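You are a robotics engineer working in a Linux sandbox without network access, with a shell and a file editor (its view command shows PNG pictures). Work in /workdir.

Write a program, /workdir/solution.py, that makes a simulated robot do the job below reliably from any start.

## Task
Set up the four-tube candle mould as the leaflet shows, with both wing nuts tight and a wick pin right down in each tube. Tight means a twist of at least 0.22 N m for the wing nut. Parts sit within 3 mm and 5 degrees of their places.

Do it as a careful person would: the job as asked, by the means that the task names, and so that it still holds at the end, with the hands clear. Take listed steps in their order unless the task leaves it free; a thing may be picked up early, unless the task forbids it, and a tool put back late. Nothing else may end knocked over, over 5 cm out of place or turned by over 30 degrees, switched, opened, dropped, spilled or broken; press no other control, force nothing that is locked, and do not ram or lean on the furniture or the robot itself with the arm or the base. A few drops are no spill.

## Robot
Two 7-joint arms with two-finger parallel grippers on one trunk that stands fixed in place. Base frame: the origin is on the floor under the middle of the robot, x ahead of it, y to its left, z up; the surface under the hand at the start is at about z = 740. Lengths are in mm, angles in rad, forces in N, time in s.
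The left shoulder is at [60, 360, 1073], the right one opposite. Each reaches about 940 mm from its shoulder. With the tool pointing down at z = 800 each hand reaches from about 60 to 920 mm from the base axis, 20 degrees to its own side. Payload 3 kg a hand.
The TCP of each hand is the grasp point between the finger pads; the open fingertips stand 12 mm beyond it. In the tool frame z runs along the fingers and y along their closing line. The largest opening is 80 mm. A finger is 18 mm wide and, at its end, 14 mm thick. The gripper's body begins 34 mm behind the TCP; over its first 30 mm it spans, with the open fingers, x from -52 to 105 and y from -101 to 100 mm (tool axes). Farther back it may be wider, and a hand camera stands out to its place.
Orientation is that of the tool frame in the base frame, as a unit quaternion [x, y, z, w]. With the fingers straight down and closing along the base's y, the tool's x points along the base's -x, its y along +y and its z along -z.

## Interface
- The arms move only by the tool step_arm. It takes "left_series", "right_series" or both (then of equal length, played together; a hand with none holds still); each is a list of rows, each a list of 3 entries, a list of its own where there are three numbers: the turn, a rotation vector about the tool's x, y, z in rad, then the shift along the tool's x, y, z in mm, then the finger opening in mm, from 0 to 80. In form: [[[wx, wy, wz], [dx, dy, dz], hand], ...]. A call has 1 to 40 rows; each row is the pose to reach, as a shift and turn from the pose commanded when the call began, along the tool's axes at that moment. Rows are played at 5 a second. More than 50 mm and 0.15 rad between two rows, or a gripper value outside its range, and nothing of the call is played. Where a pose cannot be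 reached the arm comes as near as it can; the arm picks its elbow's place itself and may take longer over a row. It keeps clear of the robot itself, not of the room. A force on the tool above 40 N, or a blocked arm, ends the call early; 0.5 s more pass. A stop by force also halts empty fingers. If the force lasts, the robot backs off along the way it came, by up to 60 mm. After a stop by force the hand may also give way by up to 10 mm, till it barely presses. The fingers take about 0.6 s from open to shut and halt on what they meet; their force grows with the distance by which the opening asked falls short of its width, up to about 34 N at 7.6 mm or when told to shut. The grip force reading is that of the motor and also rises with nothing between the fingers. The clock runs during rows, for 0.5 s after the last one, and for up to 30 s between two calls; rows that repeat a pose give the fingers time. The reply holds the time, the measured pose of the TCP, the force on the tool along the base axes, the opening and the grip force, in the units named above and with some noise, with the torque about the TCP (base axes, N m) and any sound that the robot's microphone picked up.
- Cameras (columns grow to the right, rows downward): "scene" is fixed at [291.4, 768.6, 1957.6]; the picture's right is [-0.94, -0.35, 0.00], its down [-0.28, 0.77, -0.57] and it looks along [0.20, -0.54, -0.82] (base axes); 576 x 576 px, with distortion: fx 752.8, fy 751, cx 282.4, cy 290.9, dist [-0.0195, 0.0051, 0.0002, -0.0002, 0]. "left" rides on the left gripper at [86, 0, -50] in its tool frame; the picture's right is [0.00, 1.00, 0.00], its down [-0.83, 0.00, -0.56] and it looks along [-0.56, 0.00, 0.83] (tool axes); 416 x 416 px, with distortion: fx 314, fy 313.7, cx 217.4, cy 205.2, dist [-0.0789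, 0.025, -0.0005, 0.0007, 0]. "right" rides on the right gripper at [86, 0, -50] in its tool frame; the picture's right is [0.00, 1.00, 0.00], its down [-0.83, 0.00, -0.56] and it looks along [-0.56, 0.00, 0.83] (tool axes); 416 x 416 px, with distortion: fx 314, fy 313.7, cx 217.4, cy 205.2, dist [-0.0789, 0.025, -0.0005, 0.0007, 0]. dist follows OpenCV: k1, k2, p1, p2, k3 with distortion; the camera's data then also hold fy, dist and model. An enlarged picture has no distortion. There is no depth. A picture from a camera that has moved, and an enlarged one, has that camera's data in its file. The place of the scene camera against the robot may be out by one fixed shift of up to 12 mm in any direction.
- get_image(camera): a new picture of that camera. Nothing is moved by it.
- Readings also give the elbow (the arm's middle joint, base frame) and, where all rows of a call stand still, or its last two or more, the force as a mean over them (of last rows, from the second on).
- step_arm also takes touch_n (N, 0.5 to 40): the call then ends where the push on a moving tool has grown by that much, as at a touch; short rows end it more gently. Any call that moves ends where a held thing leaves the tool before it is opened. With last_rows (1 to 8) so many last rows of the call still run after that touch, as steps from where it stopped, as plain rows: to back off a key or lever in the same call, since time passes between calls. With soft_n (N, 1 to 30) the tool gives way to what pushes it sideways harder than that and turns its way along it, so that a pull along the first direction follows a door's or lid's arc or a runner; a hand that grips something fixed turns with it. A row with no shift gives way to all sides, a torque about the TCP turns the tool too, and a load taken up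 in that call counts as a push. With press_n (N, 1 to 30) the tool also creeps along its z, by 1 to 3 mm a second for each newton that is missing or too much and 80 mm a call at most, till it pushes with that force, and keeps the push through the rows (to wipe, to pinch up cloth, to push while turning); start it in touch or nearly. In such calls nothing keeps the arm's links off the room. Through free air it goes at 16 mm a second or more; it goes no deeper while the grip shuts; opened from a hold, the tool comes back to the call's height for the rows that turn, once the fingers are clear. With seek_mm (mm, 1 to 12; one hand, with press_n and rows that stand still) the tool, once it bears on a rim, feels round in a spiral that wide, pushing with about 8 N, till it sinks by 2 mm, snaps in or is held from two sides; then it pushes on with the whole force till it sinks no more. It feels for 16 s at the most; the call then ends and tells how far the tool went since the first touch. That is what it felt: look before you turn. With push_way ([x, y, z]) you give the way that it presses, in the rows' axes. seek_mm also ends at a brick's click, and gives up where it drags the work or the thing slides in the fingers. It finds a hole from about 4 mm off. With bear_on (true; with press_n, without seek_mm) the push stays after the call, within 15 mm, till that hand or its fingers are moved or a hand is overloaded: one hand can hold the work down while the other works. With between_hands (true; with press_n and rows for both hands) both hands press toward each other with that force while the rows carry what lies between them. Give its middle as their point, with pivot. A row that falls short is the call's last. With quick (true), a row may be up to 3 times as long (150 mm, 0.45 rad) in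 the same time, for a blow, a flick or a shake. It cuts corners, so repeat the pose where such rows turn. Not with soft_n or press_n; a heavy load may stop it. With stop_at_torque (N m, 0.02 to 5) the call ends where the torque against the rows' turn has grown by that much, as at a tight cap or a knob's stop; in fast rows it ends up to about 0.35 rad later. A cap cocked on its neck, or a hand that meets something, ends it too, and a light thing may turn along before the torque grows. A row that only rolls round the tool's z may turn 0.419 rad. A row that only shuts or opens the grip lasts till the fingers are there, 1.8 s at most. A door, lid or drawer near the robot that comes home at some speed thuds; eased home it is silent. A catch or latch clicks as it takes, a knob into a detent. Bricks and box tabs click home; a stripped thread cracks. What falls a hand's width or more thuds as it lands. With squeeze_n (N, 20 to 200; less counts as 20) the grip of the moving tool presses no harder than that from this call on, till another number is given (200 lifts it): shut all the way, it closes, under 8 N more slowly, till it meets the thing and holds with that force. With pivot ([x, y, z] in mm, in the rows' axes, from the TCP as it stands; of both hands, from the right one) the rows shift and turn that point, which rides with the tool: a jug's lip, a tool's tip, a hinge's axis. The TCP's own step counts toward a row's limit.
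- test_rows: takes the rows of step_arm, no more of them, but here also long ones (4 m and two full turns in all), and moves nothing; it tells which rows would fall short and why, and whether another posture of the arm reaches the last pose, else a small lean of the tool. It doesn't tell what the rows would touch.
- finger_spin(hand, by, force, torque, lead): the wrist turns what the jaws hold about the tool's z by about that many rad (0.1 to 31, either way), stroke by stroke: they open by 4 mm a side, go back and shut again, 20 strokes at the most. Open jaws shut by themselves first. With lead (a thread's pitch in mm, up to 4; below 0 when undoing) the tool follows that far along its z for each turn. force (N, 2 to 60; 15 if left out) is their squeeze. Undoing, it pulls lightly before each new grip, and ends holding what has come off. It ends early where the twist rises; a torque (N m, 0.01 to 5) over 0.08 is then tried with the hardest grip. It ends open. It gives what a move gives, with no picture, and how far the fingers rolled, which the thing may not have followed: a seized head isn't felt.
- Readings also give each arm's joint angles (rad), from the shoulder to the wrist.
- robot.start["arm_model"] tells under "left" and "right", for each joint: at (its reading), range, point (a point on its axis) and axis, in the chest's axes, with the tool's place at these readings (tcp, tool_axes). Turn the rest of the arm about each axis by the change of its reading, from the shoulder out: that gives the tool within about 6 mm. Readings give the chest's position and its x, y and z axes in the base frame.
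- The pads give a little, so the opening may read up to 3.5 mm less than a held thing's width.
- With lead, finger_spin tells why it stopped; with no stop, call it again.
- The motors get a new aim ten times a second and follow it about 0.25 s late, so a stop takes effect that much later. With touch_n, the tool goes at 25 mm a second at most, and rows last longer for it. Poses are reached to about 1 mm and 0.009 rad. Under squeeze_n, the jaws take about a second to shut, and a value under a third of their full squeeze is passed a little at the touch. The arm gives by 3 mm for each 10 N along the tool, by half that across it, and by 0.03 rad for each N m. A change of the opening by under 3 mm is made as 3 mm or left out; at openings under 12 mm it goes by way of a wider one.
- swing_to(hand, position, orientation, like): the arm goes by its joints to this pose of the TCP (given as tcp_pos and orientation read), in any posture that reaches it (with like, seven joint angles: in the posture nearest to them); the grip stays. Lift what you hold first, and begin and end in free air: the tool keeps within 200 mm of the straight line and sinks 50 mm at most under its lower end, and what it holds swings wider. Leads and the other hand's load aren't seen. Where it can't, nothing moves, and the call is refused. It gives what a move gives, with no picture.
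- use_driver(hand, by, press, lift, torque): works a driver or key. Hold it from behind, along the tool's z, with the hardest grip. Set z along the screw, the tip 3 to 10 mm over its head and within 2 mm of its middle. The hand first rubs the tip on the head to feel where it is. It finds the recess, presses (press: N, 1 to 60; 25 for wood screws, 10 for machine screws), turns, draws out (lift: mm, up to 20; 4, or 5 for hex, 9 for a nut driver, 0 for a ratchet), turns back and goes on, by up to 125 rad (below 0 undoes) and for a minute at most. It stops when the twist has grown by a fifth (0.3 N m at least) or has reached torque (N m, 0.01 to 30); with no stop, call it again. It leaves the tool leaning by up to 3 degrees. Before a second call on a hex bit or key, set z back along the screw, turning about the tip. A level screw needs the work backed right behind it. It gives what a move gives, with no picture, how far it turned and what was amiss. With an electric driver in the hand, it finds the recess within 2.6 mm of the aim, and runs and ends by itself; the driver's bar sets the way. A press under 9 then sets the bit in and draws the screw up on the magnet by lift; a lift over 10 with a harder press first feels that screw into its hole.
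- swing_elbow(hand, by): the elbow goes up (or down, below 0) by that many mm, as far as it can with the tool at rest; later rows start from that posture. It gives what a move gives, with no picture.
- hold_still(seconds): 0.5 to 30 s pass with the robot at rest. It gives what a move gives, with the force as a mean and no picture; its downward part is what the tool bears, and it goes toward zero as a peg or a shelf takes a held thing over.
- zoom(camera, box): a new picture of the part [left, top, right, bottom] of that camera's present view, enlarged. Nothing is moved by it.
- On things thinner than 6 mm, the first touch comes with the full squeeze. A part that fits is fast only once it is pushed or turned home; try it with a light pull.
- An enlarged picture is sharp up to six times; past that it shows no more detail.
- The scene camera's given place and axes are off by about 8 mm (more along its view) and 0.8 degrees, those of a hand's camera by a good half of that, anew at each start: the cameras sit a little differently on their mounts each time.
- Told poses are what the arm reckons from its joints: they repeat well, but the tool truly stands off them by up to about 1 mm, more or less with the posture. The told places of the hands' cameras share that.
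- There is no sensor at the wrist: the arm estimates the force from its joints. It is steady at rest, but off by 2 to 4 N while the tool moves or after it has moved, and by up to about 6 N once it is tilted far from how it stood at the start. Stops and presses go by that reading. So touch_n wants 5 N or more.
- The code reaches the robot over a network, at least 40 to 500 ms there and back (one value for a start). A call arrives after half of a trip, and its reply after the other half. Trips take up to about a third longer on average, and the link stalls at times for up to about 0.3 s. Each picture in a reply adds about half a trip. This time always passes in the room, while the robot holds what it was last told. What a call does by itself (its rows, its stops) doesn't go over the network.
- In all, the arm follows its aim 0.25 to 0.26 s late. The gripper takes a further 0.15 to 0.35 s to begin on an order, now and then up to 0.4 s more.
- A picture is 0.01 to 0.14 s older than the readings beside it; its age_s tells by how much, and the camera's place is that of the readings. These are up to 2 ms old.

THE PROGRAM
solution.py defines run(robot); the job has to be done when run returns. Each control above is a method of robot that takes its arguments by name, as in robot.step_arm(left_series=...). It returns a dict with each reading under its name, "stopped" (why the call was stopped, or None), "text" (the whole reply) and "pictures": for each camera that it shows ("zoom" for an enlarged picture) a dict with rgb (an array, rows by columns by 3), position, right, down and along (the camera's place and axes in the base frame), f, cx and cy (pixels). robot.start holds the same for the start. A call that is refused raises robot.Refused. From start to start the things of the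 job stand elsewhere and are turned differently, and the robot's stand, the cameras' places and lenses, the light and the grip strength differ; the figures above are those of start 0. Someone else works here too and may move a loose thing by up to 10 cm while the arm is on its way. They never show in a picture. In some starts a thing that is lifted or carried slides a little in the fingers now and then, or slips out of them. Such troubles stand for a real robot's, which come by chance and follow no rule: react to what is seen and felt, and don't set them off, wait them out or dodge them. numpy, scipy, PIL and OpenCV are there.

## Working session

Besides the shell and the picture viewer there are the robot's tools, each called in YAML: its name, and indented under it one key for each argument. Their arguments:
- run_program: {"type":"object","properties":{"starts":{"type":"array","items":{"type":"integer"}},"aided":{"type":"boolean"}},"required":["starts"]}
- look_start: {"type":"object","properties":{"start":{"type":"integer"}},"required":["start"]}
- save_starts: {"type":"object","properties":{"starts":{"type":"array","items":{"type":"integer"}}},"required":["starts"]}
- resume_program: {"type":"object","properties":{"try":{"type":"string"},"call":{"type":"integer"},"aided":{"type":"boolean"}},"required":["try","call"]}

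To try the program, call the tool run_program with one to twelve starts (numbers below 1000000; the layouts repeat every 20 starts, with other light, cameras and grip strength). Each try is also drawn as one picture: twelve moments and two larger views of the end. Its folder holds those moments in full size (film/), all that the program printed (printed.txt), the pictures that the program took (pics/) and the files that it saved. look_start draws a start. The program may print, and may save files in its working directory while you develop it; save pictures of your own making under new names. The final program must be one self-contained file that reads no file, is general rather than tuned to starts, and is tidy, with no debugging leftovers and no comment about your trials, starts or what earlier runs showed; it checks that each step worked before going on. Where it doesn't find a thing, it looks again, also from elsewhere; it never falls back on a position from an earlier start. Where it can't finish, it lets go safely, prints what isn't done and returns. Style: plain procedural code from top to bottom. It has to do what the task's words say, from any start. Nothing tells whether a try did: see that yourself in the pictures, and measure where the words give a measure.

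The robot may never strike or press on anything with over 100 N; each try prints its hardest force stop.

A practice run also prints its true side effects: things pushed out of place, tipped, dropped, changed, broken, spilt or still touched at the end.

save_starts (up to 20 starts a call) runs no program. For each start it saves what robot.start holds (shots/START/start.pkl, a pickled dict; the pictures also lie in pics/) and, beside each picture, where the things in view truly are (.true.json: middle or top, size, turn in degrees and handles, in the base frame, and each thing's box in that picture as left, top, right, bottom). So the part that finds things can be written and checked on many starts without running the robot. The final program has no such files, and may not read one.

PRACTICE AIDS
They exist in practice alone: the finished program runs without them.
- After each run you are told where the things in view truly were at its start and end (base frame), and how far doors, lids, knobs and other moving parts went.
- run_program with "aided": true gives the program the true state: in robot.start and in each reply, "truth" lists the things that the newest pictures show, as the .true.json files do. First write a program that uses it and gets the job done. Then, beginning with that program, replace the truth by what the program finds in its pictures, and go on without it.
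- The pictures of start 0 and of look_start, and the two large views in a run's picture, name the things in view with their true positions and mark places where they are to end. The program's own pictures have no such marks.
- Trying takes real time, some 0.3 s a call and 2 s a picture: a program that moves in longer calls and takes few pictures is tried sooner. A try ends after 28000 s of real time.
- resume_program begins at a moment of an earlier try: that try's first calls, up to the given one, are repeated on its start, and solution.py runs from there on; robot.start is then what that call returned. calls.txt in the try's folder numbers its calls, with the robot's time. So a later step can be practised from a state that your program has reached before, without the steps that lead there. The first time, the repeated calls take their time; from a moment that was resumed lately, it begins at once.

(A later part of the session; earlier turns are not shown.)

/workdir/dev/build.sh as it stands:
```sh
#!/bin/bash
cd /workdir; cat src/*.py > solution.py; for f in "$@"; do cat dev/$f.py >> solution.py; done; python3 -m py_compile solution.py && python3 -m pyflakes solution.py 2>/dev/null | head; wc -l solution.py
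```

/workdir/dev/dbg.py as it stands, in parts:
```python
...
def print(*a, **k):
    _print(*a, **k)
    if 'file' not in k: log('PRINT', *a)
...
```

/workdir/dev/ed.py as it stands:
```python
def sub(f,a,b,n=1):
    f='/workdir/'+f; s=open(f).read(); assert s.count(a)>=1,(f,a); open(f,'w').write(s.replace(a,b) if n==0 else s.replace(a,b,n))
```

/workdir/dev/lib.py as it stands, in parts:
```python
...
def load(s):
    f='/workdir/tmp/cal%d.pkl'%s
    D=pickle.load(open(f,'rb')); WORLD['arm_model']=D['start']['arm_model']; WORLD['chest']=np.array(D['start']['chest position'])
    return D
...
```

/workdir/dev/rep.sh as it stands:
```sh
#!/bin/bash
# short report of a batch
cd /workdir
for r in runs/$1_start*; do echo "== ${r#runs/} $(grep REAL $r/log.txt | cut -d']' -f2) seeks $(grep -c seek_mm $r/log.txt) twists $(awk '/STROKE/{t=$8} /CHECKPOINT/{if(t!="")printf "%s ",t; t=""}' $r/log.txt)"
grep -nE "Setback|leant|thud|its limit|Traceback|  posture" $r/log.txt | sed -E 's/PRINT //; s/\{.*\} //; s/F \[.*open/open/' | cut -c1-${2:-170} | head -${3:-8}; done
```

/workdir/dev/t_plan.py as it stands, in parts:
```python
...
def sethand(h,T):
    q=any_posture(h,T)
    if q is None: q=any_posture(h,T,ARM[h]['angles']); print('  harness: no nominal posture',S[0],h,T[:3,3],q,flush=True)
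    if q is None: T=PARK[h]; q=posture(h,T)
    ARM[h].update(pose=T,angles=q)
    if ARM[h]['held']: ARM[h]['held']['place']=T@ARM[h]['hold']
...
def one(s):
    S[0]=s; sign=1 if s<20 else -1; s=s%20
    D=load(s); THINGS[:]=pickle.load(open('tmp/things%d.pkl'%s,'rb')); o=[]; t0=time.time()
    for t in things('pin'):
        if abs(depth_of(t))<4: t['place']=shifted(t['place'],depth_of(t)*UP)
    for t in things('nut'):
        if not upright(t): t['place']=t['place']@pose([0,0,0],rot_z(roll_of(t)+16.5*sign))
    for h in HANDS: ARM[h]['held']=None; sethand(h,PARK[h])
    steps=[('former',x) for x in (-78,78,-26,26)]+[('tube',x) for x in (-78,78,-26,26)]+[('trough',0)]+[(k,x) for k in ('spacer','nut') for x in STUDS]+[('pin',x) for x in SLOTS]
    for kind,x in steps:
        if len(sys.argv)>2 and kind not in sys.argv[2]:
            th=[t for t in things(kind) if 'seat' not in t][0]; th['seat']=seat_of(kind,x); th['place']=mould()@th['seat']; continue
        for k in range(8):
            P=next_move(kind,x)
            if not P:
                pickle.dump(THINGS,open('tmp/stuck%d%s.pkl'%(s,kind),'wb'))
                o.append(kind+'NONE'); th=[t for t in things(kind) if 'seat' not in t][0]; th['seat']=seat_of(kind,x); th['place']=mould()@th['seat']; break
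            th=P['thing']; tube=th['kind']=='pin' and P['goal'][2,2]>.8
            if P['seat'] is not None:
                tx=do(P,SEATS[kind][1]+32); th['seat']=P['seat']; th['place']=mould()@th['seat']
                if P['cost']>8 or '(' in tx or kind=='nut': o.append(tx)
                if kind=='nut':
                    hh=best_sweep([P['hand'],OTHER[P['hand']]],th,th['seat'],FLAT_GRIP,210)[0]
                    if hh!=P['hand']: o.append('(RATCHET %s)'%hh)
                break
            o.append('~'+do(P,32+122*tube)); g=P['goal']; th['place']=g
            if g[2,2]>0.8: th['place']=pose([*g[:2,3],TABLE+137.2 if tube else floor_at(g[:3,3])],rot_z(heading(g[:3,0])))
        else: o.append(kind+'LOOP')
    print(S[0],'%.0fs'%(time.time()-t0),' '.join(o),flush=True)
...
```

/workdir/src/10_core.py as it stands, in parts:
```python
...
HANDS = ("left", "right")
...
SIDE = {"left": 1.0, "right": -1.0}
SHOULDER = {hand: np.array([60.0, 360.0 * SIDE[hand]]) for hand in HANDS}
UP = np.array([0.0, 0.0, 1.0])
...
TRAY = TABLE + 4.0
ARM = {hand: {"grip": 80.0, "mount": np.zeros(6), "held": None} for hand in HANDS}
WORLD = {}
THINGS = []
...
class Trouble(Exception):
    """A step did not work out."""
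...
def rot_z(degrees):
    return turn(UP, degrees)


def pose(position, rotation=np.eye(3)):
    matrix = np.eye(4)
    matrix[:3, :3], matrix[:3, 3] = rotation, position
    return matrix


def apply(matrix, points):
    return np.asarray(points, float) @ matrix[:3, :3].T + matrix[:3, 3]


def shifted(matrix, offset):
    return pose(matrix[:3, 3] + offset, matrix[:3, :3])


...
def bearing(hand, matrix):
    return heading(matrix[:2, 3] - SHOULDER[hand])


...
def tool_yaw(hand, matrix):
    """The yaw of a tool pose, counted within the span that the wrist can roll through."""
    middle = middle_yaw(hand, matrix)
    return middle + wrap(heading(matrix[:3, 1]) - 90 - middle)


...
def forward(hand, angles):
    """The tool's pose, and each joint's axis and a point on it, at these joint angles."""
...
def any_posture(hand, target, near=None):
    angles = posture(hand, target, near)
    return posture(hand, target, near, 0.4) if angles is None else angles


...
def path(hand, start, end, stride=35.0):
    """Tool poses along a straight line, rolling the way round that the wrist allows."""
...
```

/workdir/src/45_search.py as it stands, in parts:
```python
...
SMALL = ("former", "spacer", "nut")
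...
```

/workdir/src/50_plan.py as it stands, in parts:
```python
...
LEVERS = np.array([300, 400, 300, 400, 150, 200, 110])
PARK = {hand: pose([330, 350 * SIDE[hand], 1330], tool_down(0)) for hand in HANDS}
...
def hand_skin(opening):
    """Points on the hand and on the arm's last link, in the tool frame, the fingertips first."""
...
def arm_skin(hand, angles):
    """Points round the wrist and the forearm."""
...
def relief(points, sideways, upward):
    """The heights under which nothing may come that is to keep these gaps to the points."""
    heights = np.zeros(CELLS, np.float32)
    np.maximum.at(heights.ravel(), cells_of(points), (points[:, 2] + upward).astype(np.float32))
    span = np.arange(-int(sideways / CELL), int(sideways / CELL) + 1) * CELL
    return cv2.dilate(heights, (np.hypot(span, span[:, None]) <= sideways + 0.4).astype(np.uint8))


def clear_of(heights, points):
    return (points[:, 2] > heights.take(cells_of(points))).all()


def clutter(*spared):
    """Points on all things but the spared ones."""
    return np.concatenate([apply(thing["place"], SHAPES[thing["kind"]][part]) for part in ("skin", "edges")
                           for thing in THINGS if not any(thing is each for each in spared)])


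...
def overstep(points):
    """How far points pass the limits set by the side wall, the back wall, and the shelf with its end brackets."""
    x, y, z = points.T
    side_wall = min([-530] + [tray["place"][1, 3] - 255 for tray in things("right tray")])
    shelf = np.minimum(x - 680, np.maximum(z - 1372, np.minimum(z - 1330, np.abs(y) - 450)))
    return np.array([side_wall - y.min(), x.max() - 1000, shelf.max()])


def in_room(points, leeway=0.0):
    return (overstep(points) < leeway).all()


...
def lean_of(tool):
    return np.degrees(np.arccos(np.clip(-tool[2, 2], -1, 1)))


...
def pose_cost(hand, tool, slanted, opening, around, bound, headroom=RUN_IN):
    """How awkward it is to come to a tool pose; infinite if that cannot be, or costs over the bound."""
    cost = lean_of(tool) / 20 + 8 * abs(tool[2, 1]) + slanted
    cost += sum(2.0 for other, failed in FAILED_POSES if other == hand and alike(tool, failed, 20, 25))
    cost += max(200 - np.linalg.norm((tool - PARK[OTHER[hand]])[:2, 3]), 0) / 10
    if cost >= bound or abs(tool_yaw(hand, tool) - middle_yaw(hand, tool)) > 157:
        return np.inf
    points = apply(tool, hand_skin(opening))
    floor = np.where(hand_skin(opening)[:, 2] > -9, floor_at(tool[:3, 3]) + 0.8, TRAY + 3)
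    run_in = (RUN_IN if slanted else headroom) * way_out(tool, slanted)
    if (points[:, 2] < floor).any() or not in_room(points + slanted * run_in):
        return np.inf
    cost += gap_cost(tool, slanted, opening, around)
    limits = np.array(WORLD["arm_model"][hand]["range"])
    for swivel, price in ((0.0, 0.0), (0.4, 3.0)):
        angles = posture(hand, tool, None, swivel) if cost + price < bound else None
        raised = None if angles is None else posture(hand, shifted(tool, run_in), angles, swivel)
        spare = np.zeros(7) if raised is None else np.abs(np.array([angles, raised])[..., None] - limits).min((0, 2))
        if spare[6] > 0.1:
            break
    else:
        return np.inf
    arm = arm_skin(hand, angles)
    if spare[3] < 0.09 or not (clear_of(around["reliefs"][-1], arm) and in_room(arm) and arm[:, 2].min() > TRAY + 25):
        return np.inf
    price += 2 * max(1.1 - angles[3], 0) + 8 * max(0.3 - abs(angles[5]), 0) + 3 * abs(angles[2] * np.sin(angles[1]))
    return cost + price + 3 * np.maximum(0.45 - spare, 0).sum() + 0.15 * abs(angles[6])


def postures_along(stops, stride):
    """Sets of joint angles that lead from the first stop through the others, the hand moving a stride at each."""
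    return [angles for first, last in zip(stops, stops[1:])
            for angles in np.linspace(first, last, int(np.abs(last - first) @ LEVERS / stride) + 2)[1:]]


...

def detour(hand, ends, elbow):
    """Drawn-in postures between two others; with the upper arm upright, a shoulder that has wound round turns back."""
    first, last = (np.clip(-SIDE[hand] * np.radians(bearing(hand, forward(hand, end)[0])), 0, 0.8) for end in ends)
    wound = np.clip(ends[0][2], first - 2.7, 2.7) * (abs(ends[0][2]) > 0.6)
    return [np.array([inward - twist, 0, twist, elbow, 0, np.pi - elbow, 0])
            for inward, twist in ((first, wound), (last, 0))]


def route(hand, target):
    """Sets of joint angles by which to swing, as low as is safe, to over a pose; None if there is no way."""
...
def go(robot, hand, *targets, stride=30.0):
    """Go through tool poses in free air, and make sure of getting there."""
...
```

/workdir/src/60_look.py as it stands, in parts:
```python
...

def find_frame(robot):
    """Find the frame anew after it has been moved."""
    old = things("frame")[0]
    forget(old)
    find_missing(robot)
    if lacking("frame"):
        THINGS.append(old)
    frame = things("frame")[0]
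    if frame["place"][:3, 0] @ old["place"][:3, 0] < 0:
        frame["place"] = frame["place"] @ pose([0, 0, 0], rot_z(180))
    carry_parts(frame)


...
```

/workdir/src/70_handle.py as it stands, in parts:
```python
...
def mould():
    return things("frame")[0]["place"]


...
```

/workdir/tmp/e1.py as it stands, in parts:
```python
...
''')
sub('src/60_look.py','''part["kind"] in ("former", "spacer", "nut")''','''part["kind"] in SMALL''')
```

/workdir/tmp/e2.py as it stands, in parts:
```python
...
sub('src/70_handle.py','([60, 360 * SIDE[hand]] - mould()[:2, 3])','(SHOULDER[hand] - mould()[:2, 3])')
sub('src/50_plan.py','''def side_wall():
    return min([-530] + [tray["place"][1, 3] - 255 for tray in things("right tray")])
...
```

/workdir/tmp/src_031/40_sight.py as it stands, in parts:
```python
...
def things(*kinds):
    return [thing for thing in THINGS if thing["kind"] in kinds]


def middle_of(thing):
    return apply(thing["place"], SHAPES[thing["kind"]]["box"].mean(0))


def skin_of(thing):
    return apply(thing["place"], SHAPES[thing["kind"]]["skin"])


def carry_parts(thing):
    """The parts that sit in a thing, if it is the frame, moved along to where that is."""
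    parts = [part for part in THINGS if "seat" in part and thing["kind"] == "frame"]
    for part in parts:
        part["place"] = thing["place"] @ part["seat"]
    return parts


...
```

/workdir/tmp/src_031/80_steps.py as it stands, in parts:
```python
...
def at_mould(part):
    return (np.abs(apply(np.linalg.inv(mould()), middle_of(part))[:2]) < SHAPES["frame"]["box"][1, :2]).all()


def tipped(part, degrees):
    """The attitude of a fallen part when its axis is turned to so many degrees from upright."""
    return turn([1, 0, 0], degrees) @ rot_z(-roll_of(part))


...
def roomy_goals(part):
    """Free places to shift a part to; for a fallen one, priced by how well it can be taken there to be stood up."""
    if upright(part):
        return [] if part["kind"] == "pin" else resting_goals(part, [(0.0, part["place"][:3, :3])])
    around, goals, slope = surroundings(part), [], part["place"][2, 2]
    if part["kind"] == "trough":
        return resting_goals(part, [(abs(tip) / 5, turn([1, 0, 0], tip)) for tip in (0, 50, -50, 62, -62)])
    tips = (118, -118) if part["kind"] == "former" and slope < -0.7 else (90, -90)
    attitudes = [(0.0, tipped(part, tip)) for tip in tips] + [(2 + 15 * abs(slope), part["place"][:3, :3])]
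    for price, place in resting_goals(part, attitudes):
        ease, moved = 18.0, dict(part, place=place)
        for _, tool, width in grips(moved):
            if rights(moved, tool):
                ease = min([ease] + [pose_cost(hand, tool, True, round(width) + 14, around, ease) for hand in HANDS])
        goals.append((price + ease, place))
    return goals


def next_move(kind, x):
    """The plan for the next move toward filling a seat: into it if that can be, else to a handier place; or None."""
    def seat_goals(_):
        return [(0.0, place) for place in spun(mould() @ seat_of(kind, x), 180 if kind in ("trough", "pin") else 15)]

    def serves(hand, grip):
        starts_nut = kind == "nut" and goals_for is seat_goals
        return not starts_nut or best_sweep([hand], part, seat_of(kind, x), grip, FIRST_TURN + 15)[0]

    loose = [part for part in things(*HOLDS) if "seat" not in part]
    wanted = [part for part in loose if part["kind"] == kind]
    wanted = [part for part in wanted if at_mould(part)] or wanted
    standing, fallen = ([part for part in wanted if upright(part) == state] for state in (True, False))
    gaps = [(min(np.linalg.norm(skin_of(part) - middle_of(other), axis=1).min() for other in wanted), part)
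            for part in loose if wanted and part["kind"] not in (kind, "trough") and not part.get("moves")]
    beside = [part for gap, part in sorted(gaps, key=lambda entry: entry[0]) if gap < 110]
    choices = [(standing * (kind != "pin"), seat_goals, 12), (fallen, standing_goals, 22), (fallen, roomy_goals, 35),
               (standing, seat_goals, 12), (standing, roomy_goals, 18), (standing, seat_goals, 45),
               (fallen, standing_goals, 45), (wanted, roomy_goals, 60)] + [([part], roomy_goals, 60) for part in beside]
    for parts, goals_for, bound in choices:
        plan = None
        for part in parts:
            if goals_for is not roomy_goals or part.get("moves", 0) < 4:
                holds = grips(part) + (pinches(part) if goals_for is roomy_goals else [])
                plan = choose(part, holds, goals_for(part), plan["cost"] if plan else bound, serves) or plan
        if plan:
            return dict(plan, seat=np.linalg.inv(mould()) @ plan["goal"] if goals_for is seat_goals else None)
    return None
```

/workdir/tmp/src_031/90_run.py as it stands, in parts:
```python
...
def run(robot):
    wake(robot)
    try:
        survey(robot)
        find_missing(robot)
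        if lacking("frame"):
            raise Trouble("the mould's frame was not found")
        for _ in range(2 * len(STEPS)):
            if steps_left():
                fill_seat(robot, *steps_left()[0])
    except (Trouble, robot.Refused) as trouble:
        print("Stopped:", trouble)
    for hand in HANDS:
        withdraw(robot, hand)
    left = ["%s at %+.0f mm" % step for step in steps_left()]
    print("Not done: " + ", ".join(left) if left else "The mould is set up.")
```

```bash
cd /workdir; export OMP_NUM_THREADS=1 OPENBLAS_NUM_THREADS=1; cat > dev/why_route.py <<'E'
import sys; sys.path.insert(0,'dev')
from lib import *
S=pickle.load(open(sys.argv[1],'rb')); ARM.update(S['ARM']); WORLD.update(S['WORLD']); THINGS[:]=S['THINGS']; hand=S['hand']; target=S['target']
start, held = ARM[hand]["pose"], ARM[hand]["held"]
print(hand,'start',start[:3,3],'lean %.0f yaw %.0f'%(lean_of(start),tool_yaw(hand,start)),'target',target[:3,3],'lean %.0f yaw %.0f'%(lean_of(target),tool_yaw(hand,target)), ARM[hand]['angles'])
_w=way_is_free; seen=set()
def way_is_free(hand,stops,heights,skin):
    o=''; worst=-99
    for a,b in zip(stops,stops[1:]):
        for q in [a]+postures_along([a,b],36):
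            p=apply(forward(hand,q)[0],skin); A=arm_skin(hand,q); worst=max(worst,overstep(p).max(),overstep(A).max())
            o+='c' if not clear_of(heights,p) else 'wbs'[overstep(p).argmax()] if not in_room(p) else 'f' if p[:,2].min()<=TRAY+20 else 'a' if not clear_of(heights,A) else 'WBS'[overstep(A).argmax()] if not in_room(A) else '.'
        o+='|'
    if o not in seen: seen.add(o); print([int(forward(hand,q)[0][2,3]) for q in stops],o,'%.0f'%worst)
    return _w(hand,stops,heights,skin)
print(route(hand,target))
E
python3 dev/why_route.py runs/031_start132/noroute_0747.pkl
```

```text
right start [ 722.4  175.4 1059.4] lean 23 yaw 187 target [ 330. -350. 1330.] lean 0 yaw -0 [ 0.79  1.1  -0.23  0.49 -0.03  1.24 -2.53]
None
```

```bash
cd /workdir; export OMP_NUM_THREADS=1 OPENBLAS_NUM_THREADS=1; sed -i 's/^print(route(hand,target))/import lib; lib.way_is_free=way_is_free; print(route(hand,target))/' dev/why_route.py; python3 dev/why_route.py runs/031_start132/noroute_0747.pkl
```

```text
right start [ 722.4  175.4 1059.4] lean 23 yaw 187 target [ 330. -350. 1330.] lean 0 yaw -0 [ 0.79  1.1  -0.23  0.49 -0.03  1.24 -2.53]
[1059, 1329] c..ssssssssssssssssssssssssssssssssss.......................| 78
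[1059, 1040, 1040, 1329] c.......sssssssss...........................|.......|................| 4
[1059, 1078, 1078, 1329] c.......ssssssssss.........................|.......|...............| 5
[1059, 1329] ...ssssssssssssssssssssssssssssssssss.......................| 78
[1059, 1040, 1040, 1329] ........sssssssss...........................|.......|................| 4
[1059, 1078, 1078, 1329] ........ssssssssss.........................|.......|...............| 5
None
```

```bash
cd /workdir; export OMP_NUM_THREADS=1 OPENBLAS_NUM_THREADS=1; cat > tmp/e3.py <<'E'
import sys,re; sys.path.insert(0,'dev')
from ed import sub
s=open('src/50_plan.py').read()
a=s.index('def detour('); b=s.index('def go(')
s=s[:a]+'''def detour(hand, ends, elbow, front):
    """Postures to pass between two others: level out from under the shelf to an x of front, drawn in, and back.

    With the upper arm upright, a shoulder that has wound round turns back without moving the hand.
    """
    tools = [forward(hand, end)[0] for end in ends]
    out, back = (any_posture(hand, shifted(tool, [min(front - tool[0, 3], 0), 0, 0]), end)
                 for tool, end in zip(tools, ends))
    first, last = (np.clip(-SIDE[hand] * np.radians(bearing(hand, tool)), 0, 0.8) for tool in tools)
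    wound = np.clip(ends[0][2], first - 2.7, 2.7) * (abs(ends[0][2]) > 0.6)
    drawn_in = [np.array([inward - twist, 0, twist, elbow, 0, np.pi - elbow, 0])
                for inward, twist in ((first, wound), (last, 0))]
    return [angles for angles in (out, *drawn_in, back) if angles is not None]


def route(hand, target):
    """Sets of joint angles by which to swing, as low as is safe, to over a pose; None if there is no way."""
    start, held = ARM[hand]["pose"], ARM[hand]["held"]
    skin = np.concatenate([hand_skin(60)] + ([apply(np.linalg.inv(start), skin_of(held))] if held else []))
    for (gap, headroom), bend in product(((25, 45), (12, 45), (10, 2)), ((), (2.15, 999), (2.05, 999), (2.1, 590))):
        heights, ends = relief(clutter(held), gap, gap), [ARM[hand]["angles"], any_posture(hand, target)]
        if ends[1] is None:
            break
        for level in np.arange(min(start[2, 3], target[2, 3]), 1200, min(gap, 20)):
            tools = [shifted(tool, max(level - tool[2, 3], 0) * UP) for tool in (start, target)]
            raised = [any_posture(hand, tool, near) if overstep(apply(tool, skin) + headroom * UP)[2] < 0 else None
                      for tool, near in zip(tools, ends)]
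            ends = [lower if angles is None else angles for angles, lower in zip(raised, ends)]
            stops = [ends[0], *(detour(hand, ends, *bend) if bend else []), ends[1]]
            if way_is_free(hand, stops, heights, skin):
                return stops
    return None


'''+s[b:]
open('src/50_plan.py','w').write(s)
sub('src/50_plan.py','int(np.abs(last - first) @ LEVERS / stride) + 2)[1:]]','int(np.ceil(np.abs(last - first) @ LEVERS / stride)) + 1)[1:]]')
sub('src/50_plan.py','''        if spare[6] > 0.1:
''','''        if spare[6] > 0.1 and not (slanted and swivel and any_posture(hand, shifted(tool, run_in)) is None):
''')
sub('src/50_plan.py','''    return cost + price + 3 * np.maximum(0.45 - spare, 0).sum() + 0.15 * abs(angles[6])''','''    return cost + price + 6 * max(0.9 - raised[3], 0) + 3 * np.maximum(0.45 - spare, 0).sum() + 0.15 * abs(angles[6])''')
sub('src/80_steps.py','''    attitudes = [(0.0, tipped(part, tip)) for tip in tips] +''','''    tips = (0,) if part["kind"] in SMALL and slope > 0.7 else tips
    attitudes = [(0.0, tipped(part, tip)) for tip in tips] +''')
sub('src/80_steps.py','''    choices = [(standing * (kind != "pin"), seat_goals, 12), (fallen, standing_goals, 22), (fallen, roomy_goals, 35),
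               (standing, seat_goals, 12), (standing, roomy_goals, 18), (standing, seat_goals, 45),
               (fallen, standing_goals, 45), (wanted, roomy_goals, 60)] + [([part], roomy_goals, 60) for part in beside]
''','''    in_block = [part for part in standing if kind == "pin" and not at_mould(part)]
    choices = [(standing * (kind != "pin"), seat_goals, 12), (fallen, standing_goals, 22), (fallen, roomy_goals, 35),
               (in_block, seat_goals, 5), (in_block, standing_goals, 4), (standing, seat_goals, 12),
               (standing, roomy_goals, 18), (standing, seat_goals, 45), (fallen, standing_goals, 45),
               (wanted, roomy_goals, 60)] + [([part], roomy_goals, 60) for part in beside]
''')
sub('src/60_look.py','''def find_frame(robot):
    """Find the frame anew after it has been moved."""
''','''def point_frame(way):
    """Let the x axis of the frame, whose ends are alike, point along a way."""
    frame = things("frame")[0]
    if frame["place"][:2, 0] @ way < 0:
        frame["place"] = frame["place"] @ pose([0, 0, 0], rot_z(180))
    carry_parts(frame)


def find_frame(robot):
    """Find the frame anew after it has been moved."""
''')
sub('src/60_look.py','''    frame = things("frame")[0]
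    if frame["place"][:3, 0] @ old["place"][:3, 0] < 0:
        frame["place"] = frame["place"] @ pose([0, 0, 0], rot_z(180))
    carry_parts(frame)
''','''    point_frame(old["place"][:2, 0])
''')
sub('src/90_run.py','''            raise Trouble("the mould's frame was not found")
''','''            raise Trouble("the mould's frame was not found")
        # The far tubes get their pins first, so that a pin can change hands by way of a nearer tube.
        point_frame(SHOULDER["right"] - mould()[:2, 3])
''')
sub('dev/t_plan.py',"    for h in HANDS: ARM[h]['held']=None; sethand(h,PARK[h])\n","    for h in HANDS: ARM[h]['held']=None; sethand(h,PARK[h])\n    point_frame(SHOULDER['right'] - mould()[:2, 3])\n")
sub('dev/t_plan.py',"or kind=='nut': o.append","or kind in ('nut','pin'): o.append")
E
python3 tmp/e3.py; awk 'length>120' src/*.py; python3 dev/why_route.py runs/031_start132/noroute_0747.pkl | tail -3; timeout 570 python3 dev/t_plan.py "[12,1,13,15,11,6]" pin
```

```text
[1059, 1059, 1078, 1078, 1329, 1329] .|........ssssssssss.........................|.......|...............|.| 5
[1059, 1059, 1059, 1059, 1329, 1329] ........................|............................|.......|...............|.| -18
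[array([ 0.79,  1.1 , -0.23,  0.49, -0.03,  1.24, -2.53]), array([ 1.02,  0.52, -0.23,  1.48, -0.2 ,  0.87, -2.32]), array([ 0.68,  0.  , -0.  ,  2.1 ,  0.  ,  1.04,  0.  ]), array([0.04, 0.  , 0.  , 2.1 , 0.  , 1.04, 0.  ]), array([ 0.04, -0.79,  0.  ,  2.09,  0.  ,  1.84,  0.04]), array([ 0.04, -0.79,  0.  ,  2.09,  0.  ,  1.84,  0.04])]
1 9s ~piR11.4/16>89^0 piL0.6/0 piR0.6/0 piR0.7/1 piR0.8/2
13 11s ~piR15.8/2>89^0 piL0.6/0 piR0.7/0 piR0.7/1 piR0.9/1
15 37s ~piR24.6/0P3>2^89 ~piR14.2/0>89^0 piL0.6/0 piR0.8/1 piR1.2/0 piR1.6/0
11 12s ~piR7.2/3>89^0 piL0.6/0 piR0.5/0 piR0.6/0 piR1.0/0
6 9s ~piR7.5/45>47^0 piL0.6/0 piR0.7/0 piR1.2/0 piR1.6/0
12 159s ~piR0.7/0 piL1.1/0 piR3.8/11 piR1.2/1 ~piR11.6/23P13>21^89 ~piR9.4/41>48^0 piL1.3/0
```

```bash
cd /workdir; export OMP_NUM_THREADS=1 OPENBLAS_NUM_THREADS=1; cat > tmp/n1.py <<'E'
import sys; sys.path.insert(0,'dev')
from lib import *
T=pickle.load(open('tmp/things12.pkl','rb')); print([(t['kind'],middle_of(t).round(),t['place'][:3,2].round(2)) for t in T if t['kind'] in('pin','block','leaflet')])
S=pickle.load(open('runs/031_start132/state_0574.pkl','rb')); ARM.update(S['ARM']); WORLD.update(S['WORLD']); THINGS[:]=S['THINGS']
print([(t['kind'],middle_of(t).round(),t['place'][:3,2].round(2)) for t in THINGS if t['kind'] in('pin','block','leaflet')])
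t0=time.time(); P=next_move('pin',-78); print(P['cost'],P['tool'][:3,3],P['goal'][:3,3],time.time()-t0)
E
python3 tmp/n1.py
```

```text
[('leaflet', array([903., 133., 876.]), array([0., 0., 1.])), ('block', array([ 623., -303.,  765.]), array([0., 0., 1.])), ('pin', array([ 598., -304.,  827.]), array([ 0.01, -0.02,  1.  ])), ('pin', array([ 648., -301.,  826.]), array([0.  , 0.01, 1.  ])), ('pin', array([ 547., -303.,  826.]), array([ 0.01, -0.01,  1.  ])), ('pin', array([ 841., -259.,  747.]), array([ 0.53, -0.85,  0.04]))]
[('leaflet', array([902., 133., 876.]), array([0., 0., 1.])), ('block', array([ 624., -302.,  765.]), array([0., 0., 1.])), ('pin', array([ 648., -300.,  826.]), array([-0.  ,  0.01,  1.  ])), ('pin', array([ 547., -300.,  826.]), array([-0.  , -0.05,  1.  ])), ('pin', array([ 598., -303.,  826.]), array([ 0.01, -0.02,  1.  ])), ('pin', array([ 841., -259.,  746.]), array([ 0.55, -0.83,  0.  ]))]
15.831677319368906 [ 813.86 -217.7   755.11] [621.   -24.   746.49] 29.426539421081543
```

```bash
cd /workdir; export OMP_NUM_THREADS=1 OPENBLAS_NUM_THREADS=1; grep -n "side_wall\|off_shelf" dev/dbg.py dev/drop.py; dev/build.sh dbg; rm -rf tmp/src_032; cp -r src tmp/src_032; (nohup python3 dev/t_plan.py "list(range(20))" > tmp/plan32.txt 2>&1 &)
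```

```text
2145 solution.py
```

run_program:
  starts: [151,152,153,140,141,142,143]

```text
start 151: the program ran to its end; ended at 1411 s after 712 calls; force stops 0; side effects: none; picture: runs/032_start151/film.png
truly, at the start (base frame, mm): mould frame middle [574.0, 76.0, 821.0], turned 54.0 degrees; tip former middle [380.0, 415.0, 759.0], turned -90.0 degrees; mould tube middle [520.0, 415.0, 799.0], turned -90.0 degrees; wick pin middle [446.0, -303.0, 826.0], turned -90.0 degrees; tip former middle [366.0, 278.0, 759.0], turned -170.0 degrees; mould tube middle [574.0, 323.0, 799.0], turned -134.0 degrees; wick pin middle [498.0, -304.0, 826.0], turned -90.0 degrees; tip former middle [464.0, 416.0, 759.0], turned -3.0 degrees; mould tube middle [675.0, 398.0, 795.0], turned 140.0 degrees; wick pin middle [550.0, -303.0, 826.0], turned -90.0 degrees; tip former middle [449.0, 330.0, 759.0], turned -90.0 degrees; mould tube middle [675.0, 319.0, 795.0], turned -150.0 degrees; wick pin middle [691.0, -278.0, 751.0], turned 28.0 degrees; pouring trough middle [503.0, -157.0, 756.0], turned 0.0 degrees; spacer middle [560.0, -247.0, 752.0], turned 104.0 degrees; spacer middle [630.0, -251.0, 752.0], turned 74.0 degrees
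truly, at the end (base frame, mm): mould frame middle [574.0, 76.0, 821.0], turned 54.0 degrees; tip former middle [529.0, 13.0, 761.0], turned -95.0 degrees; mould tube middle [529.0, 13.0, 819.0], turned -65.0 degrees; wick pin middle [528.0, 11.0, 831.0], turned -36.0 degrees; tip former middle [589.0, 98.0, 761.0], turned -131.0 degrees; mould tube middle [620.0, 139.0, 819.0], turned 130.0 degrees; wick pin middle [559.0, 54.0, 831.0], turned -36.0 degrees; tip former middle [559.0, 55.0, 761.0], turned 157.0 degrees; mould tube middle [559.0, 54.0, 819.0], turned 163.0 degrees; wick pin middle [588.0, 96.0, 831.0], turned -36.0 degrees; tip former middle [620.0, 139.0, 761.0], turned -172.0 degrees; mould tube middle [589.0, 97.0, 819.0], turned -96.0 degrees; wick pin middle [620.0, 138.0, 832.0], turned 144.0 degrees; pouring trough middle [575.0, 76.0, 880.0], turned 54.0 degrees; spacer middle [501.0, -26.0, 885.0], turned 31.0 degrees; spacer middle [647.0, 177.0, 886.0], turned -106.0 degrees
The mould is set up.

start 152: the program ran to its end; ended at 1849 s after 765 calls; force stops 0; side effects: none; picture: runs/032_start152/film.png
truly, at the start (base frame, mm): mould frame middle [642.0, 168.0, 821.0], turned 7.0 degrees; tip former middle [483.0, 426.0, 759.0], turned -87.0 degrees; mould tube middle [668.0, 436.0, 799.0], turned 97.0 degrees; wick pin middle [546.0, -303.0, 826.0], turned -90.0 degrees; tip former middle [488.0, 341.0, 759.0], turned -87.0 degrees; mould tube middle [627.0, 349.0, 799.0], turned -87.0 degrees; wick pin middle [598.0, -304.0, 826.0], turned -90.0 degrees; tip former middle [580.0, 484.0, 759.0], turned 104.0 degrees; mould tube middle [773.0, 417.0, 795.0], turned 155.0 degrees; wick pin middle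 [648.0, -302.0, 826.0], turned -90.0 degrees; tip former middle [573.0, 352.0, 759.0], turned -90.0 degrees; mould tube middle [694.0, 365.0, 799.0], turned -88.0 degrees; wick pin middle [842.0, -258.0, 744.0], turned 32.0 degrees; pouring trough middle [603.0, -157.0, 756.0], turned 0.0 degrees; spacer middle [664.0, -240.0, 752.0], turned 39.0 degrees; spacer middle [708.0, -233.0, 752.0], turned -90.0 degrees
truly, at the end (base frame, mm): mould frame middle [642.0, 168.0, 821.0], turned 7.0 degrees; tip former middle [669.0, 171.0, 761.0], turned -126.0 degrees; mould tube middle [617.0, 165.0, 819.0], turned 74.0 degrees; wick pin middle [719.0, 176.0, 832.0], turned -83.0 degrees; tip former middle [565.0, 159.0, 761.0], turned -125.0 degrees; mould tube middle [720.0, 177.0, 819.0], turned 130.0 degrees; wick pin middle [668.0, 171.0, 831.0], turned -82.0 degrees; tip former middle [720.0, 177.0, 761.0], turned -40.0 degrees; mould tube middle [565.0, 159.0, 819.0], turned 132.0 degrees; wick pin middle [616.0, 164.0, 831.0], turned -83.0 degrees; tip former middle [617.0, 165.0, 761.0], turned 22.0 degrees; mould tube middle [669.0, 171.0, 819.0], turned -96.0 degrees; wick pin middle [564.0, 159.0, 831.0], turned 97.0 degrees; pouring trough middle [642.0, 167.0, 880.0], turned 7.0 degrees; spacer middle [518.0, 153.0, 885.0], turned -59.0 degrees; spacer middle [767.0, 182.0, 886.0], turned -98.0 degrees
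The mould is set up.

start 153: the program ran to its end; ended at 1426 s after 665 calls; force stops 0; side effects: none; picture: runs/032_start153/film.png
truly, at the start (base frame, mm): mould frame middle [579.0, 151.0, 821.0], turned -21.0 degrees; tip former middle [423.0, 444.0, 759.0], turned -88.0 degrees; mould tube middle [563.0, 450.0, 799.0], turned -88.0 degrees; wick pin middle [491.0, -299.0, 826.0], turned -90.0 degrees; tip former middle [427.0, 359.0, 759.0], turned -88.0 degrees; mould tube middle [567.0, 365.0, 799.0], turned -88.0 degrees; wick pin middle [542.0, -300.0, 826.0], turned -90.0 degrees; tip former middle [495.0, 461.0, 759.0], turned -7.0 degrees; mould tube middle [656.0, 466.0, 799.0], turned -31.0 degrees; wick pin middle [595.0, -299.0, 826.0], turned -90.0 degrees; tip former middle [499.0, 390.0, 759.0], turned -15.0 degrees; mould tube middle [724.0, 376.0, 795.0], turned 99.0 degrees; wick pin middle [835.0, -235.0, 744.0], turned -167.0 degrees; pouring trough middle [548.0, -153.0, 756.0], turned 0.0 degrees; spacer middle [578.0, -237.0, 752.0], turned -7.0 degrees; spacer middle [682.0, -242.0, 752.0], turned -110.0 degrees
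truly, at the end (base frame, mm): mould frame middle [579.0, 151.0, 821.0], turned -21.0 degrees; tip former middle [652.0, 123.0, 761.0], turned 102.0 degrees; mould tube middle [555.0, 161.0, 819.0], turned -154.0 degrees; wick pin middle [554.0, 160.0, 832.0], turned -110.0 degrees; tip former middle [506.0, 179.0, 761.0], turned -153.0 degrees; mould tube middle [652.0, 123.0, 819.0], turned 102.0 degrees; wick pin middle [505.0, 179.0, 832.0], turned -110.0 degrees; tip former middle [604.0, 142.0, 761.0], turned -16.0 degrees; mould tube middle [604.0, 142.0, 819.0], turned -68.0 degrees; wick pin middle [603.0, 142.0, 832.0], turned -109.0 degrees; tip former middle [555.0, 160.0, 761.0], turned -81.0 degrees; mould tube middle [507.0, 179.0, 819.0], turned 78.0 degrees; wick pin middle [652.0, 123.0, 832.0], turned -110.0 degrees; pouring trough middle [579.0, 151.0, 881.0], turned -21.0 degrees; spacer middle [462.0, 197.0, 886.0], turned 17.0 degrees; spacer middle [696.0, 107.0, 886.0], turned 20.0 degrees
The mould is set up.

start 140: the program ran to its end; ended at 1560 s after 685 calls; force stops 0; side effects: none; picture: runs/032_start140/film.png
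truly, at the start (base frame, mm): mould frame middle [576.0, 27.0, 821.0], turned -157.0 degrees; tip former middle [427.0, 377.0, 759.0], turned -89.0 degrees; mould tube middle [567.0, 380.0, 799.0], turned -89.0 degrees; wick pin middle [500.0, -358.0, 826.0], turned -89.0 degrees; tip former middle [429.0, 292.0, 759.0], turned -89.0 degrees; mould tube middle [569.0, 295.0, 799.0], turned -89.0 degrees; wick pin middle [552.0, -357.0, 826.0], turned -89.0 degrees; tip former middle [509.0, 376.0, 759.0], turned -62.0 degrees; mould tube middle [655.0, 418.0, 799.0], turned -22.0 degrees; wick pin middle [603.0, -355.0, 826.0], turned -89.0 degrees; tip former middle [514.0, 305.0, 759.0], turned -4.0 degrees; mould tube middle [659.0, 321.0, 799.0], turned 61.0 degrees; wick pin middle [782.0, -234.0, 744.0], turned 38.0 degrees; pouring trough middle [555.0, -210.0, 756.0], turned 1.0 degrees; spacer middle [592.0, -303.0, 752.0], turned -43.0 degrees; spacer middle [676.0, -296.0, 752.0], turned 17.0 degrees
truly, at the end (base frame, mm): mould frame middle [576.0, 26.0, 821.0], turned -157.0 degrees; tip former middle [505.0, -5.0, 761.0], turned -105.0 degrees; mould tube middle [648.0, 56.0, 819.0], turned 145.0 degrees; wick pin middle [552.0, 16.0, 831.0], turned -67.0 degrees; tip former middle [648.0, 56.0, 761.0], turned 52.0 degrees; mould tube middle [553.0, 16.0, 819.0], turned -95.0 degrees; wick pin middle [601.0, 36.0, 831.0], turned -67.0 degrees; tip former middle [600.0, 36.0, 761.0], turned -8.0 degrees; mould tube middle [600.0, 35.0, 819.0], turned -29.0 degrees; wick pin middle [504.0, -5.0, 831.0], turned -68.0 degrees; tip former middle [553.0, 16.0, 761.0], turned 139.0 degrees; mould tube middle [505.0, -5.0, 819.0], turned 54.0 degrees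; wick pin middle [648.0, 56.0, 831.0], turned -67.0 degrees; pouring trough middle [576.0, 26.0, 880.0], turned 23.0 degrees; spacer middle [461.0, -22.0, 885.0], turned 57.0 degrees; spacer middle [691.0, 75.0, 885.0], turned 142.0 degrees
Setback: the left hand did not get through (stopped in row 5 (left hand): the held thing left the tool; the commanded pose is now the measured one)
The mould is set up.

start 141: the program ran to its end; ended at 1525 s after 727 calls; force stops 0; side effects: none; picture: runs/032_start141/film.png
truly, at the start (base frame, mm): mould frame middle [603.0, 121.0, 821.0], turned 32.0 degrees; tip former middle [425.0, 425.0, 759.0], turned -88.0 degrees; mould tube middle [565.0, 406.0, 799.0], turned -137.0 degrees; wick pin middle [500.0, -305.0, 826.0], turned -89.0 degrees; tip former middle [427.0, 299.0, 759.0], turned -109.0 degrees; mould tube middle [568.0, 346.0, 799.0], turned -88.0 degrees; wick pin middle [552.0, -304.0, 826.0], turned -89.0 degrees; tip former middle [496.0, 483.0, 759.0], turned 69.0 degrees; mould tube middle [635.0, 433.0, 799.0], turned -88.0 degrees; wick pin middle [604.0, -303.0, 826.0], turned -89.0 degrees; tip former middle [723.0, 425.0, 755.0], turned -159.0 degrees; mould tube middle [638.0, 348.0, 799.0], turned -88.0 degrees; wick pin middle [697.0, -309.0, 767.0], turned -8.0 degrees; pouring trough middle [556.0, -159.0, 756.0], turned 1.0 degrees; spacer middle [578.0, -218.0, 752.0], turned 127.0 degrees; spacer middle [625.0, -223.0, 752.0], turned 111.0 degrees
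truly, at the end (base frame, mm): mould frame middle [603.0, 121.0, 821.0], turned 32.0 degrees; tip former middle [582.0, 106.0, 761.0], turned -103.0 degrees; mould tube middle [582.0, 106.0, 819.0], turned -134.0 degrees; wick pin middle [581.0, 106.0, 831.0], turned -57.0 degrees; tip former middle [537.0, 79.0, 761.0], turned -107.0 degrees; mould tube middle [626.0, 134.0, 819.0], turned -41.0 degrees; wick pin middle [537.0, 78.0, 831.0], turned -57.0 degrees; tip former middle [669.0, 163.0, 761.0], turned -23.0 degrees; mould tube middle [537.0, 79.0, 819.0], turned -85.0 degrees; wick pin middle [624.0, 134.0, 831.0], turned -57.0 degrees; tip former middle [626.0, 134.0, 761.0], turned -17.0 degrees; mould tube middle [669.0, 163.0, 819.0], turned 154.0 degrees; wick pin middle [670.0, 162.0, 831.0], turned 123.0 degrees; pouring trough middle [603.0, 121.0, 880.0], turned 32.0 degrees; spacer middle [498.0, 53.0, 885.0], turned 114.0 degrees; spacer middle [709.0, 187.0, 885.0], turned -115.0 degrees
Setback: the pin does not sit right
The mould is set up.

start 142: the program ran to its end; ended at 1608 s after 717 calls; force stops 0; side effects: none; picture: runs/032_start142/film.png
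truly, at the start (base frame, mm): mould frame middle [475.0, 0.0, 821.0], turned 174.0 degrees; tip former middle [343.0, 325.0, 759.0], turned -90.0 degrees; mould tube middle [471.0, 312.0, 799.0], turned -68.0 degrees; wick pin middle [392.0, -394.0, 826.0], turned -100.0 degrees; tip former middle [327.0, 218.0, 759.0], turned 87.0 degrees; mould tube middle [489.0, 225.0, 799.0], turned -79.0 degrees; wick pin middle [442.0, -403.0, 826.0], turned -100.0 degrees; tip former middle [623.0, 289.0, 755.0], turned 54.0 degrees; mould tube middle [553.0, 325.0, 799.0], turned -90.0 degrees; wick pin middle [493.0, -410.0, 826.0], turned -100.0 degrees; tip former middle [476.0, 385.0, 759.0], turned -7.0 degrees; mould tube middle [553.0, 240.0, 799.0], turned -90.0 degrees; wick pin middle [609.0, -407.0, 756.0], turned 149.0 degrees; pouring trough middle [472.0, -259.0, 756.0], turned -10.0 degrees; spacer middle [485.0, -341.0, 752.0], turned 83.0 degrees; spacer middle [584.0, -334.0, 752.0], turned -125.0 degrees
truly, at the end (base frame, mm): mould frame middle [475.0, 0.0, 821.0], turned 174.0 degrees; tip former middle [553.0, -8.0, 761.0], turned 130.0 degrees; mould tube middle [449.0, 3.0, 819.0], turned -104.0 degrees; wick pin middle [396.0, 8.0, 832.0], turned -96.0 degrees; tip former middle [450.0, 3.0, 761.0], turned 4.0 degrees; mould tube middle [397.0, 8.0, 819.0], turned -99.0 degrees; wick pin middle [448.0, 3.0, 832.0], turned -96.0 degrees; tip former middle [397.0, 8.0, 761.0], turned 83.0 degrees; mould tube middle [501.0, -3.0, 819.0], turned -126.0 degrees; wick pin middle [499.0, -4.0, 832.0], turned -96.0 degrees; tip former middle [501.0, -3.0, 761.0], turned 91.0 degrees; mould tube middle [553.0, -8.0, 819.0], turned 129.0 degrees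; wick pin middle [552.0, -9.0, 832.0], turned -96.0 degrees; pouring trough middle [475.0, 0.0, 881.0], turned -6.0 degrees; spacer middle [351.0, 12.0, 886.0], turned 63.0 degrees; spacer middle [599.0, -13.0, 886.0], turned -132.0 degrees
Setback: the former is no longer where it was seen
Setback: the pin does not sit right
The mould is set up.

start 143: the program ran to its end; ended at 1875 s after 813 calls; force stops 0; side effects: none; picture: runs/032_start143/film.png
truly, at the start (base frame, mm): mould frame middle [556.0, -10.0, 821.0], turned -79.0 degrees; tip former middle [397.0, 321.0, 759.0], turned -90.0 degrees; mould tube middle [554.0, 296.0, 799.0], turned -76.0 degrees; wick pin middle [446.0, -403.0, 826.0], turned -90.0 degrees; tip former middle [411.0, 213.0, 759.0], turned -60.0 degrees; mould tube middle [538.0, 237.0, 799.0], turned -90.0 degrees; wick pin middle [498.0, -404.0, 826.0], turned -90.0 degrees; tip former middle [479.0, 352.0, 759.0], turned 93.0 degrees; mould tube middle [610.0, 340.0, 799.0], turned 83.0 degrees; wick pin middle [550.0, -403.0, 826.0], turned -90.0 degrees; tip former middle [686.0, 220.0, 755.0], turned -43.0 degrees; mould tube middle [608.0, 237.0, 799.0], turned -90.0 degrees; wick pin middle [704.0, -371.0, 751.0], turned 134.0 degrees; pouring trough middle [503.0, -257.0, 756.0], turned 0.0 degrees; spacer middle [533.0, -351.0, 752.0], turned -93.0 degrees; spacer middle [556.0, -308.0, 752.0], turned -4.0 degrees
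truly, at the end (base frame, mm): mould frame middle [556.0, -10.0, 821.0], turned -79.0 degrees; tip former middle [561.0, -36.0, 761.0], turned -140.0 degrees; mould tube middle [561.0, -35.0, 819.0], turned -113.0 degrees; wick pin middle [571.0, -86.0, 832.0], turned 10.0 degrees; tip former middle [571.0, -87.0, 761.0], turned 26.0 degrees; mould tube middle [552.0, 16.0, 819.0], turned 131.0 degrees; wick pin middle [562.0, -36.0, 831.0], turned 10.0 degrees; tip former middle [552.0, 16.0, 761.0], turned 72.0 degrees; mould tube middle [542.0, 66.0, 819.0], turned 33.0 degrees; wick pin middle [552.0, 15.0, 831.0], turned 11.0 degrees; tip former middle [542.0, 66.0, 761.0], turned 159.0 degrees; mould tube middle [572.0, -87.0, 819.0], turned 56.0 degrees; wick pin middle [542.0, 68.0, 831.0], turned -170.0 degrees; pouring trough middle [556.0, -10.0, 880.0], turned 101.0 degrees; spacer middle [580.0, -133.0, 886.0], turned -161.0 degrees; spacer middle [533.0, 112.0, 885.0], turned 169.0 degrees
Setback: the left hand did not get through (stopped in row 5 (left hand): the held thing left the tool; the commanded pose is now the measured one)
Setback: the left hand did not get through (stopped in row 4 (left hand): the held thing left the tool; the commanded pose is now the measured one)
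The mould is set up.
```

```bash
cd /workdir; dev/rep.sh 032; cat tmp/plan32.txt; pgrep -f t_plan | wc -l
```

```text
== 032_start140  REAL 2943 s, cpu 403 s seeks 1 twists 0.42 0.52 
21:[32 90] Setback: the left hand did not get through (stopped in row 5 (left hand): the held thing left the tool; the commanded pose is now the measured one)
== 032_start141  REAL 2852 s, cpu 401 s seeks 1 twists 0.69 0.86 
222:[287 658]    posture left [710.6 187.3 962.1] [-0.42  0.63  0.76  1.68 -0.25  0.99 -1.41] [ 0.21  0.49  0.    1.68  0.25  0.99 -1.71]
223:[288 659]    posture left [709.6 186.4 996.4] [-0.43  0.58  0.78  1.65 -0.22  1.06 -1.42] [ 0.21  0.45  0.    1.65  0.24  1.06 -1.69]
516:[677 1401] Setback: the pin does not sit right
== 032_start142  REAL 2980 s, cpu 529 s seeks 1 twists 0.47 0.41 
17:[30 84] Setback: the former is no longer where it was seen
505:[668 1486] Setback: the pin does not sit right
== 032_start143  REAL 3214 s, cpu 536 s seeks 1 twists 0.45 0.63 
22:[33 96] Setback: the left hand did not get through (stopped in row 5 (left hand): the held thing left the tool; the commanded pose is now the measured one)
145:[187 478] Setback: the left hand did not get through (stopped in row 4 (left hand): the held thing left the tool; the commanded pose is now the measured one)
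269:[358 903]    posture right [ 417.4 -330.3  921.5] [ 2.4   0.57 -2.07  2.91  0.9   0.51 -3.45] [ 0.07 -0.35  0.    2.97 -0.19  0.33 -2.71]
275:[364 924]    posture right [ 434.7 -256.9  794.3] [ 2.34 -0.47 -2.17  2.56 -0.94  0.69  0.02] [ 0.28  0.24  0.    2.63 -0.31  0.46 -0.41]
276:[365 925]    posture right [ 433.9 -257.4  794.2] [ 2.34 -0.47 -2.17  2.57 -0.94  0.69  0.02] [ 0.28  0.24  0.    2.63 -0.31  0.45 -0.41]
280:[369 935]    posture right [ 433.5 -258.2  798.1] [ 2.31 -0.47 -2.13  2.57 -0.94  0.71  0.02] [ 0.28  0.22  0.    2.64 -0.3   0.46 -0.42]
== 032_start151  REAL 2743 s, cpu 390 s seeks 2 twists 0.71 0.70 
229:[291 648]    posture left [648.1 181.6 961.4] [-0.42  0.42  0.72  1.93 -0.09  0.9  -1.64] [ 0.25  0.33  0.    1.93  0.26  0.92 -1.87]
230:[292 649]    posture left [647.5 181.2 996. ] [-0.43  0.37  0.74  1.9  -0.05  0.97 -1.65] [ 0.25  0.28  0.    1.9   0.24  0.99 -1.85]
331:[442 905]    posture right [ 411.7 -166.4  961.2] [ 0.65  0.01  0.1   2.38  2.56 -0.52 -1.92] [ 0.48 -0.36  0.    2.87 -0.62  0.32  1.05]
== 032_start152  REAL 3414 s, cpu 652 s seeks 1 twists 0.47 0.39 
== 032_start153  REAL 2833 s, cpu 490 s seeks 0 twists 0.42 0.50 
1 741s nuL8.2/21 ~nuR11.0/12sP12>10^89 ~nuR10.4/37>27^24 nuR0.6/6 ~piR10.9/16>89^0 piL2.9/0 piR0.6/0 piR0.7/1 piR0.8/2
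0 771s spR10.5/11s nuR2.7/0 nuR6.0/0 ~piR6.3/6>80^0 piL0.6/0 piR0.5/0 piR0.5/0 piR0.7/1
2 990s ~spR12.0/23sP18 nuR4.1/21 nuR9.8/0s ~piR19.2/12P37>3^89 ~piR5.9/14>76^0 piL0.6/0 piR0.9/1 piR1.2/0 piR1.6/1
3 970s ~spR13.2/12sP18 ~nuR22.6/23sP38>23^86 nuR7.0/0 ~nuR10.6/20s>48^18 nuR0.6/6 ~piR11.6/0P3>2^89 ~piR9.0/37>52^0 piL0.6/0 piR0.7/0 piR0.7/1 piR1.1/0
5 116s nuR9.9/0s ~nuR20.5/44s>27^18 nuR1.8/12 piR0.7/1 piR0.9/1 piR1.2/0 piR1.6/0
4 141s spR10.8/12 nuR3.7/20 ~nuR12.7/24sP12>21^89 ~nuR10.4/37>27^24 nuR1.1/6 piR0.7/0 piR1.0/1 piR1.3/0 piR1.6/0
7 116s nuR3.1/6 nuR8.6/0s ~piR7.3/2>89^0 piL0.7/0 piR0.6/0 piR0.6/0 piR1.1/0
6 143s nuR3.7/20 ~nuR10.6/0P12>5^89 ~nuR10.4/37>27^24 nuR0.6/6 ~piR7.5/45>47^0 piL0.6/0 piR0.7/0 piR1.2/0 piR1.6/0
8 132s nuR4.1/21 nuR9.7/0s ~piR6.4/7>80^0 piL0.7/0 piR0.6/0 piR1.1/0 piR1.6/0
10 188s nuR5.1/21 nuR10.0/0s ~piR19.9/12P3>12^94 ~piR8.8/36>58^0 piR0.6/0 piR0.7/1 piR1.1/0 piR1.5/0
9 436s ~foL7.1/23P40 ~spL16.3/23sP18 nuR2.2/12 nuR6.0/0 ~piR10.8/0P3>4^89 ~piR8.5/23>65^0 piL0.5/0 piR0.7/0 piR0.7/0 piR0.8/1
11 359s spR9.1/6 ~spR7.8/23sP18 nuL8.9/12 ~nuR11.4/12P12>10^89 ~nuR10.2/24>48^18 nuR0.4/0 ~piR7.2/3>89^0 piL0.6/0 piR0.5/0 piR0.6/0 piR1.0/0
13 434s spR10.1/5 ~spL10.0/6 nuR4.0/6 nuR6.8/0 ~piR15.8/2>89^0 piL0.6/0 piR0.7/0 piR0.7/1 piR0.9/1
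12 748s ~spR3.4/6 spL9.3/20 nuL11.6/0 ~nuR9.0/41>27^18 nuR0.2/0 ~piR0.7/0 piL0.7/0 piR3.8/11 piR1.2/1 ~piR11.6/23P13>21^89 ~piL9.2/0>89^0 piL7.0/5
  harness: no nominal posture 15 left [309.44 328.99 853.65] None
14 290s ~spL12.9/20s nuR5.0/12 nuR8.7/0 ~piR6.4/14>73^0 piL0.6/0 piR0.8/1 piR1.2/0 piR1.6/0
15 336s foL10.4/12s spR9.5/6 ~spR5.5/0P18 ~nuR9.8/44>27^18 nuR1.4/12 ~nuR15.4/23sP12>24^89 ~nuR10.3/41>23^24 nuR2.1/12 ~piR24.6/0P3>2^89 ~piR14.2/0>89^0 piL0.6/0 piR0.8/1 piR1.2/0 piR1.6/0
16 172s ~trR7.7/0P56 nuR3.3/12 nuR8.5/0s piR0.6/0 piR0.6/0 piR0.8/1 piR1.1/0
17 117s spR9.6/6s nuR3.6/12 nuR7.0/0 ~piR18.0/0P3>0^86 ~piR5.3/20>65^0 piR0.6/0 piR0.6/0 piR0.7/1 piR1.1/0
18 156s foL11.4/0s foL11.6/6 nuR2.5/12 nuR7.5/0 piR0.7/0 piR0.8/1 piR0.8/1 piR1.2/0
19 230s ~spR9.6/12sP18 nuL9.3/20 ~nuR9.3/0P12>2^89 ~nuR11.0/37>27^24 nuR0.6/6 ~piR17.5/12P38>13^89 ~piR7.9/32>58^0 piL0.6/0 piR0.7/0 piR0.9/1 piR0.9/1
0
```

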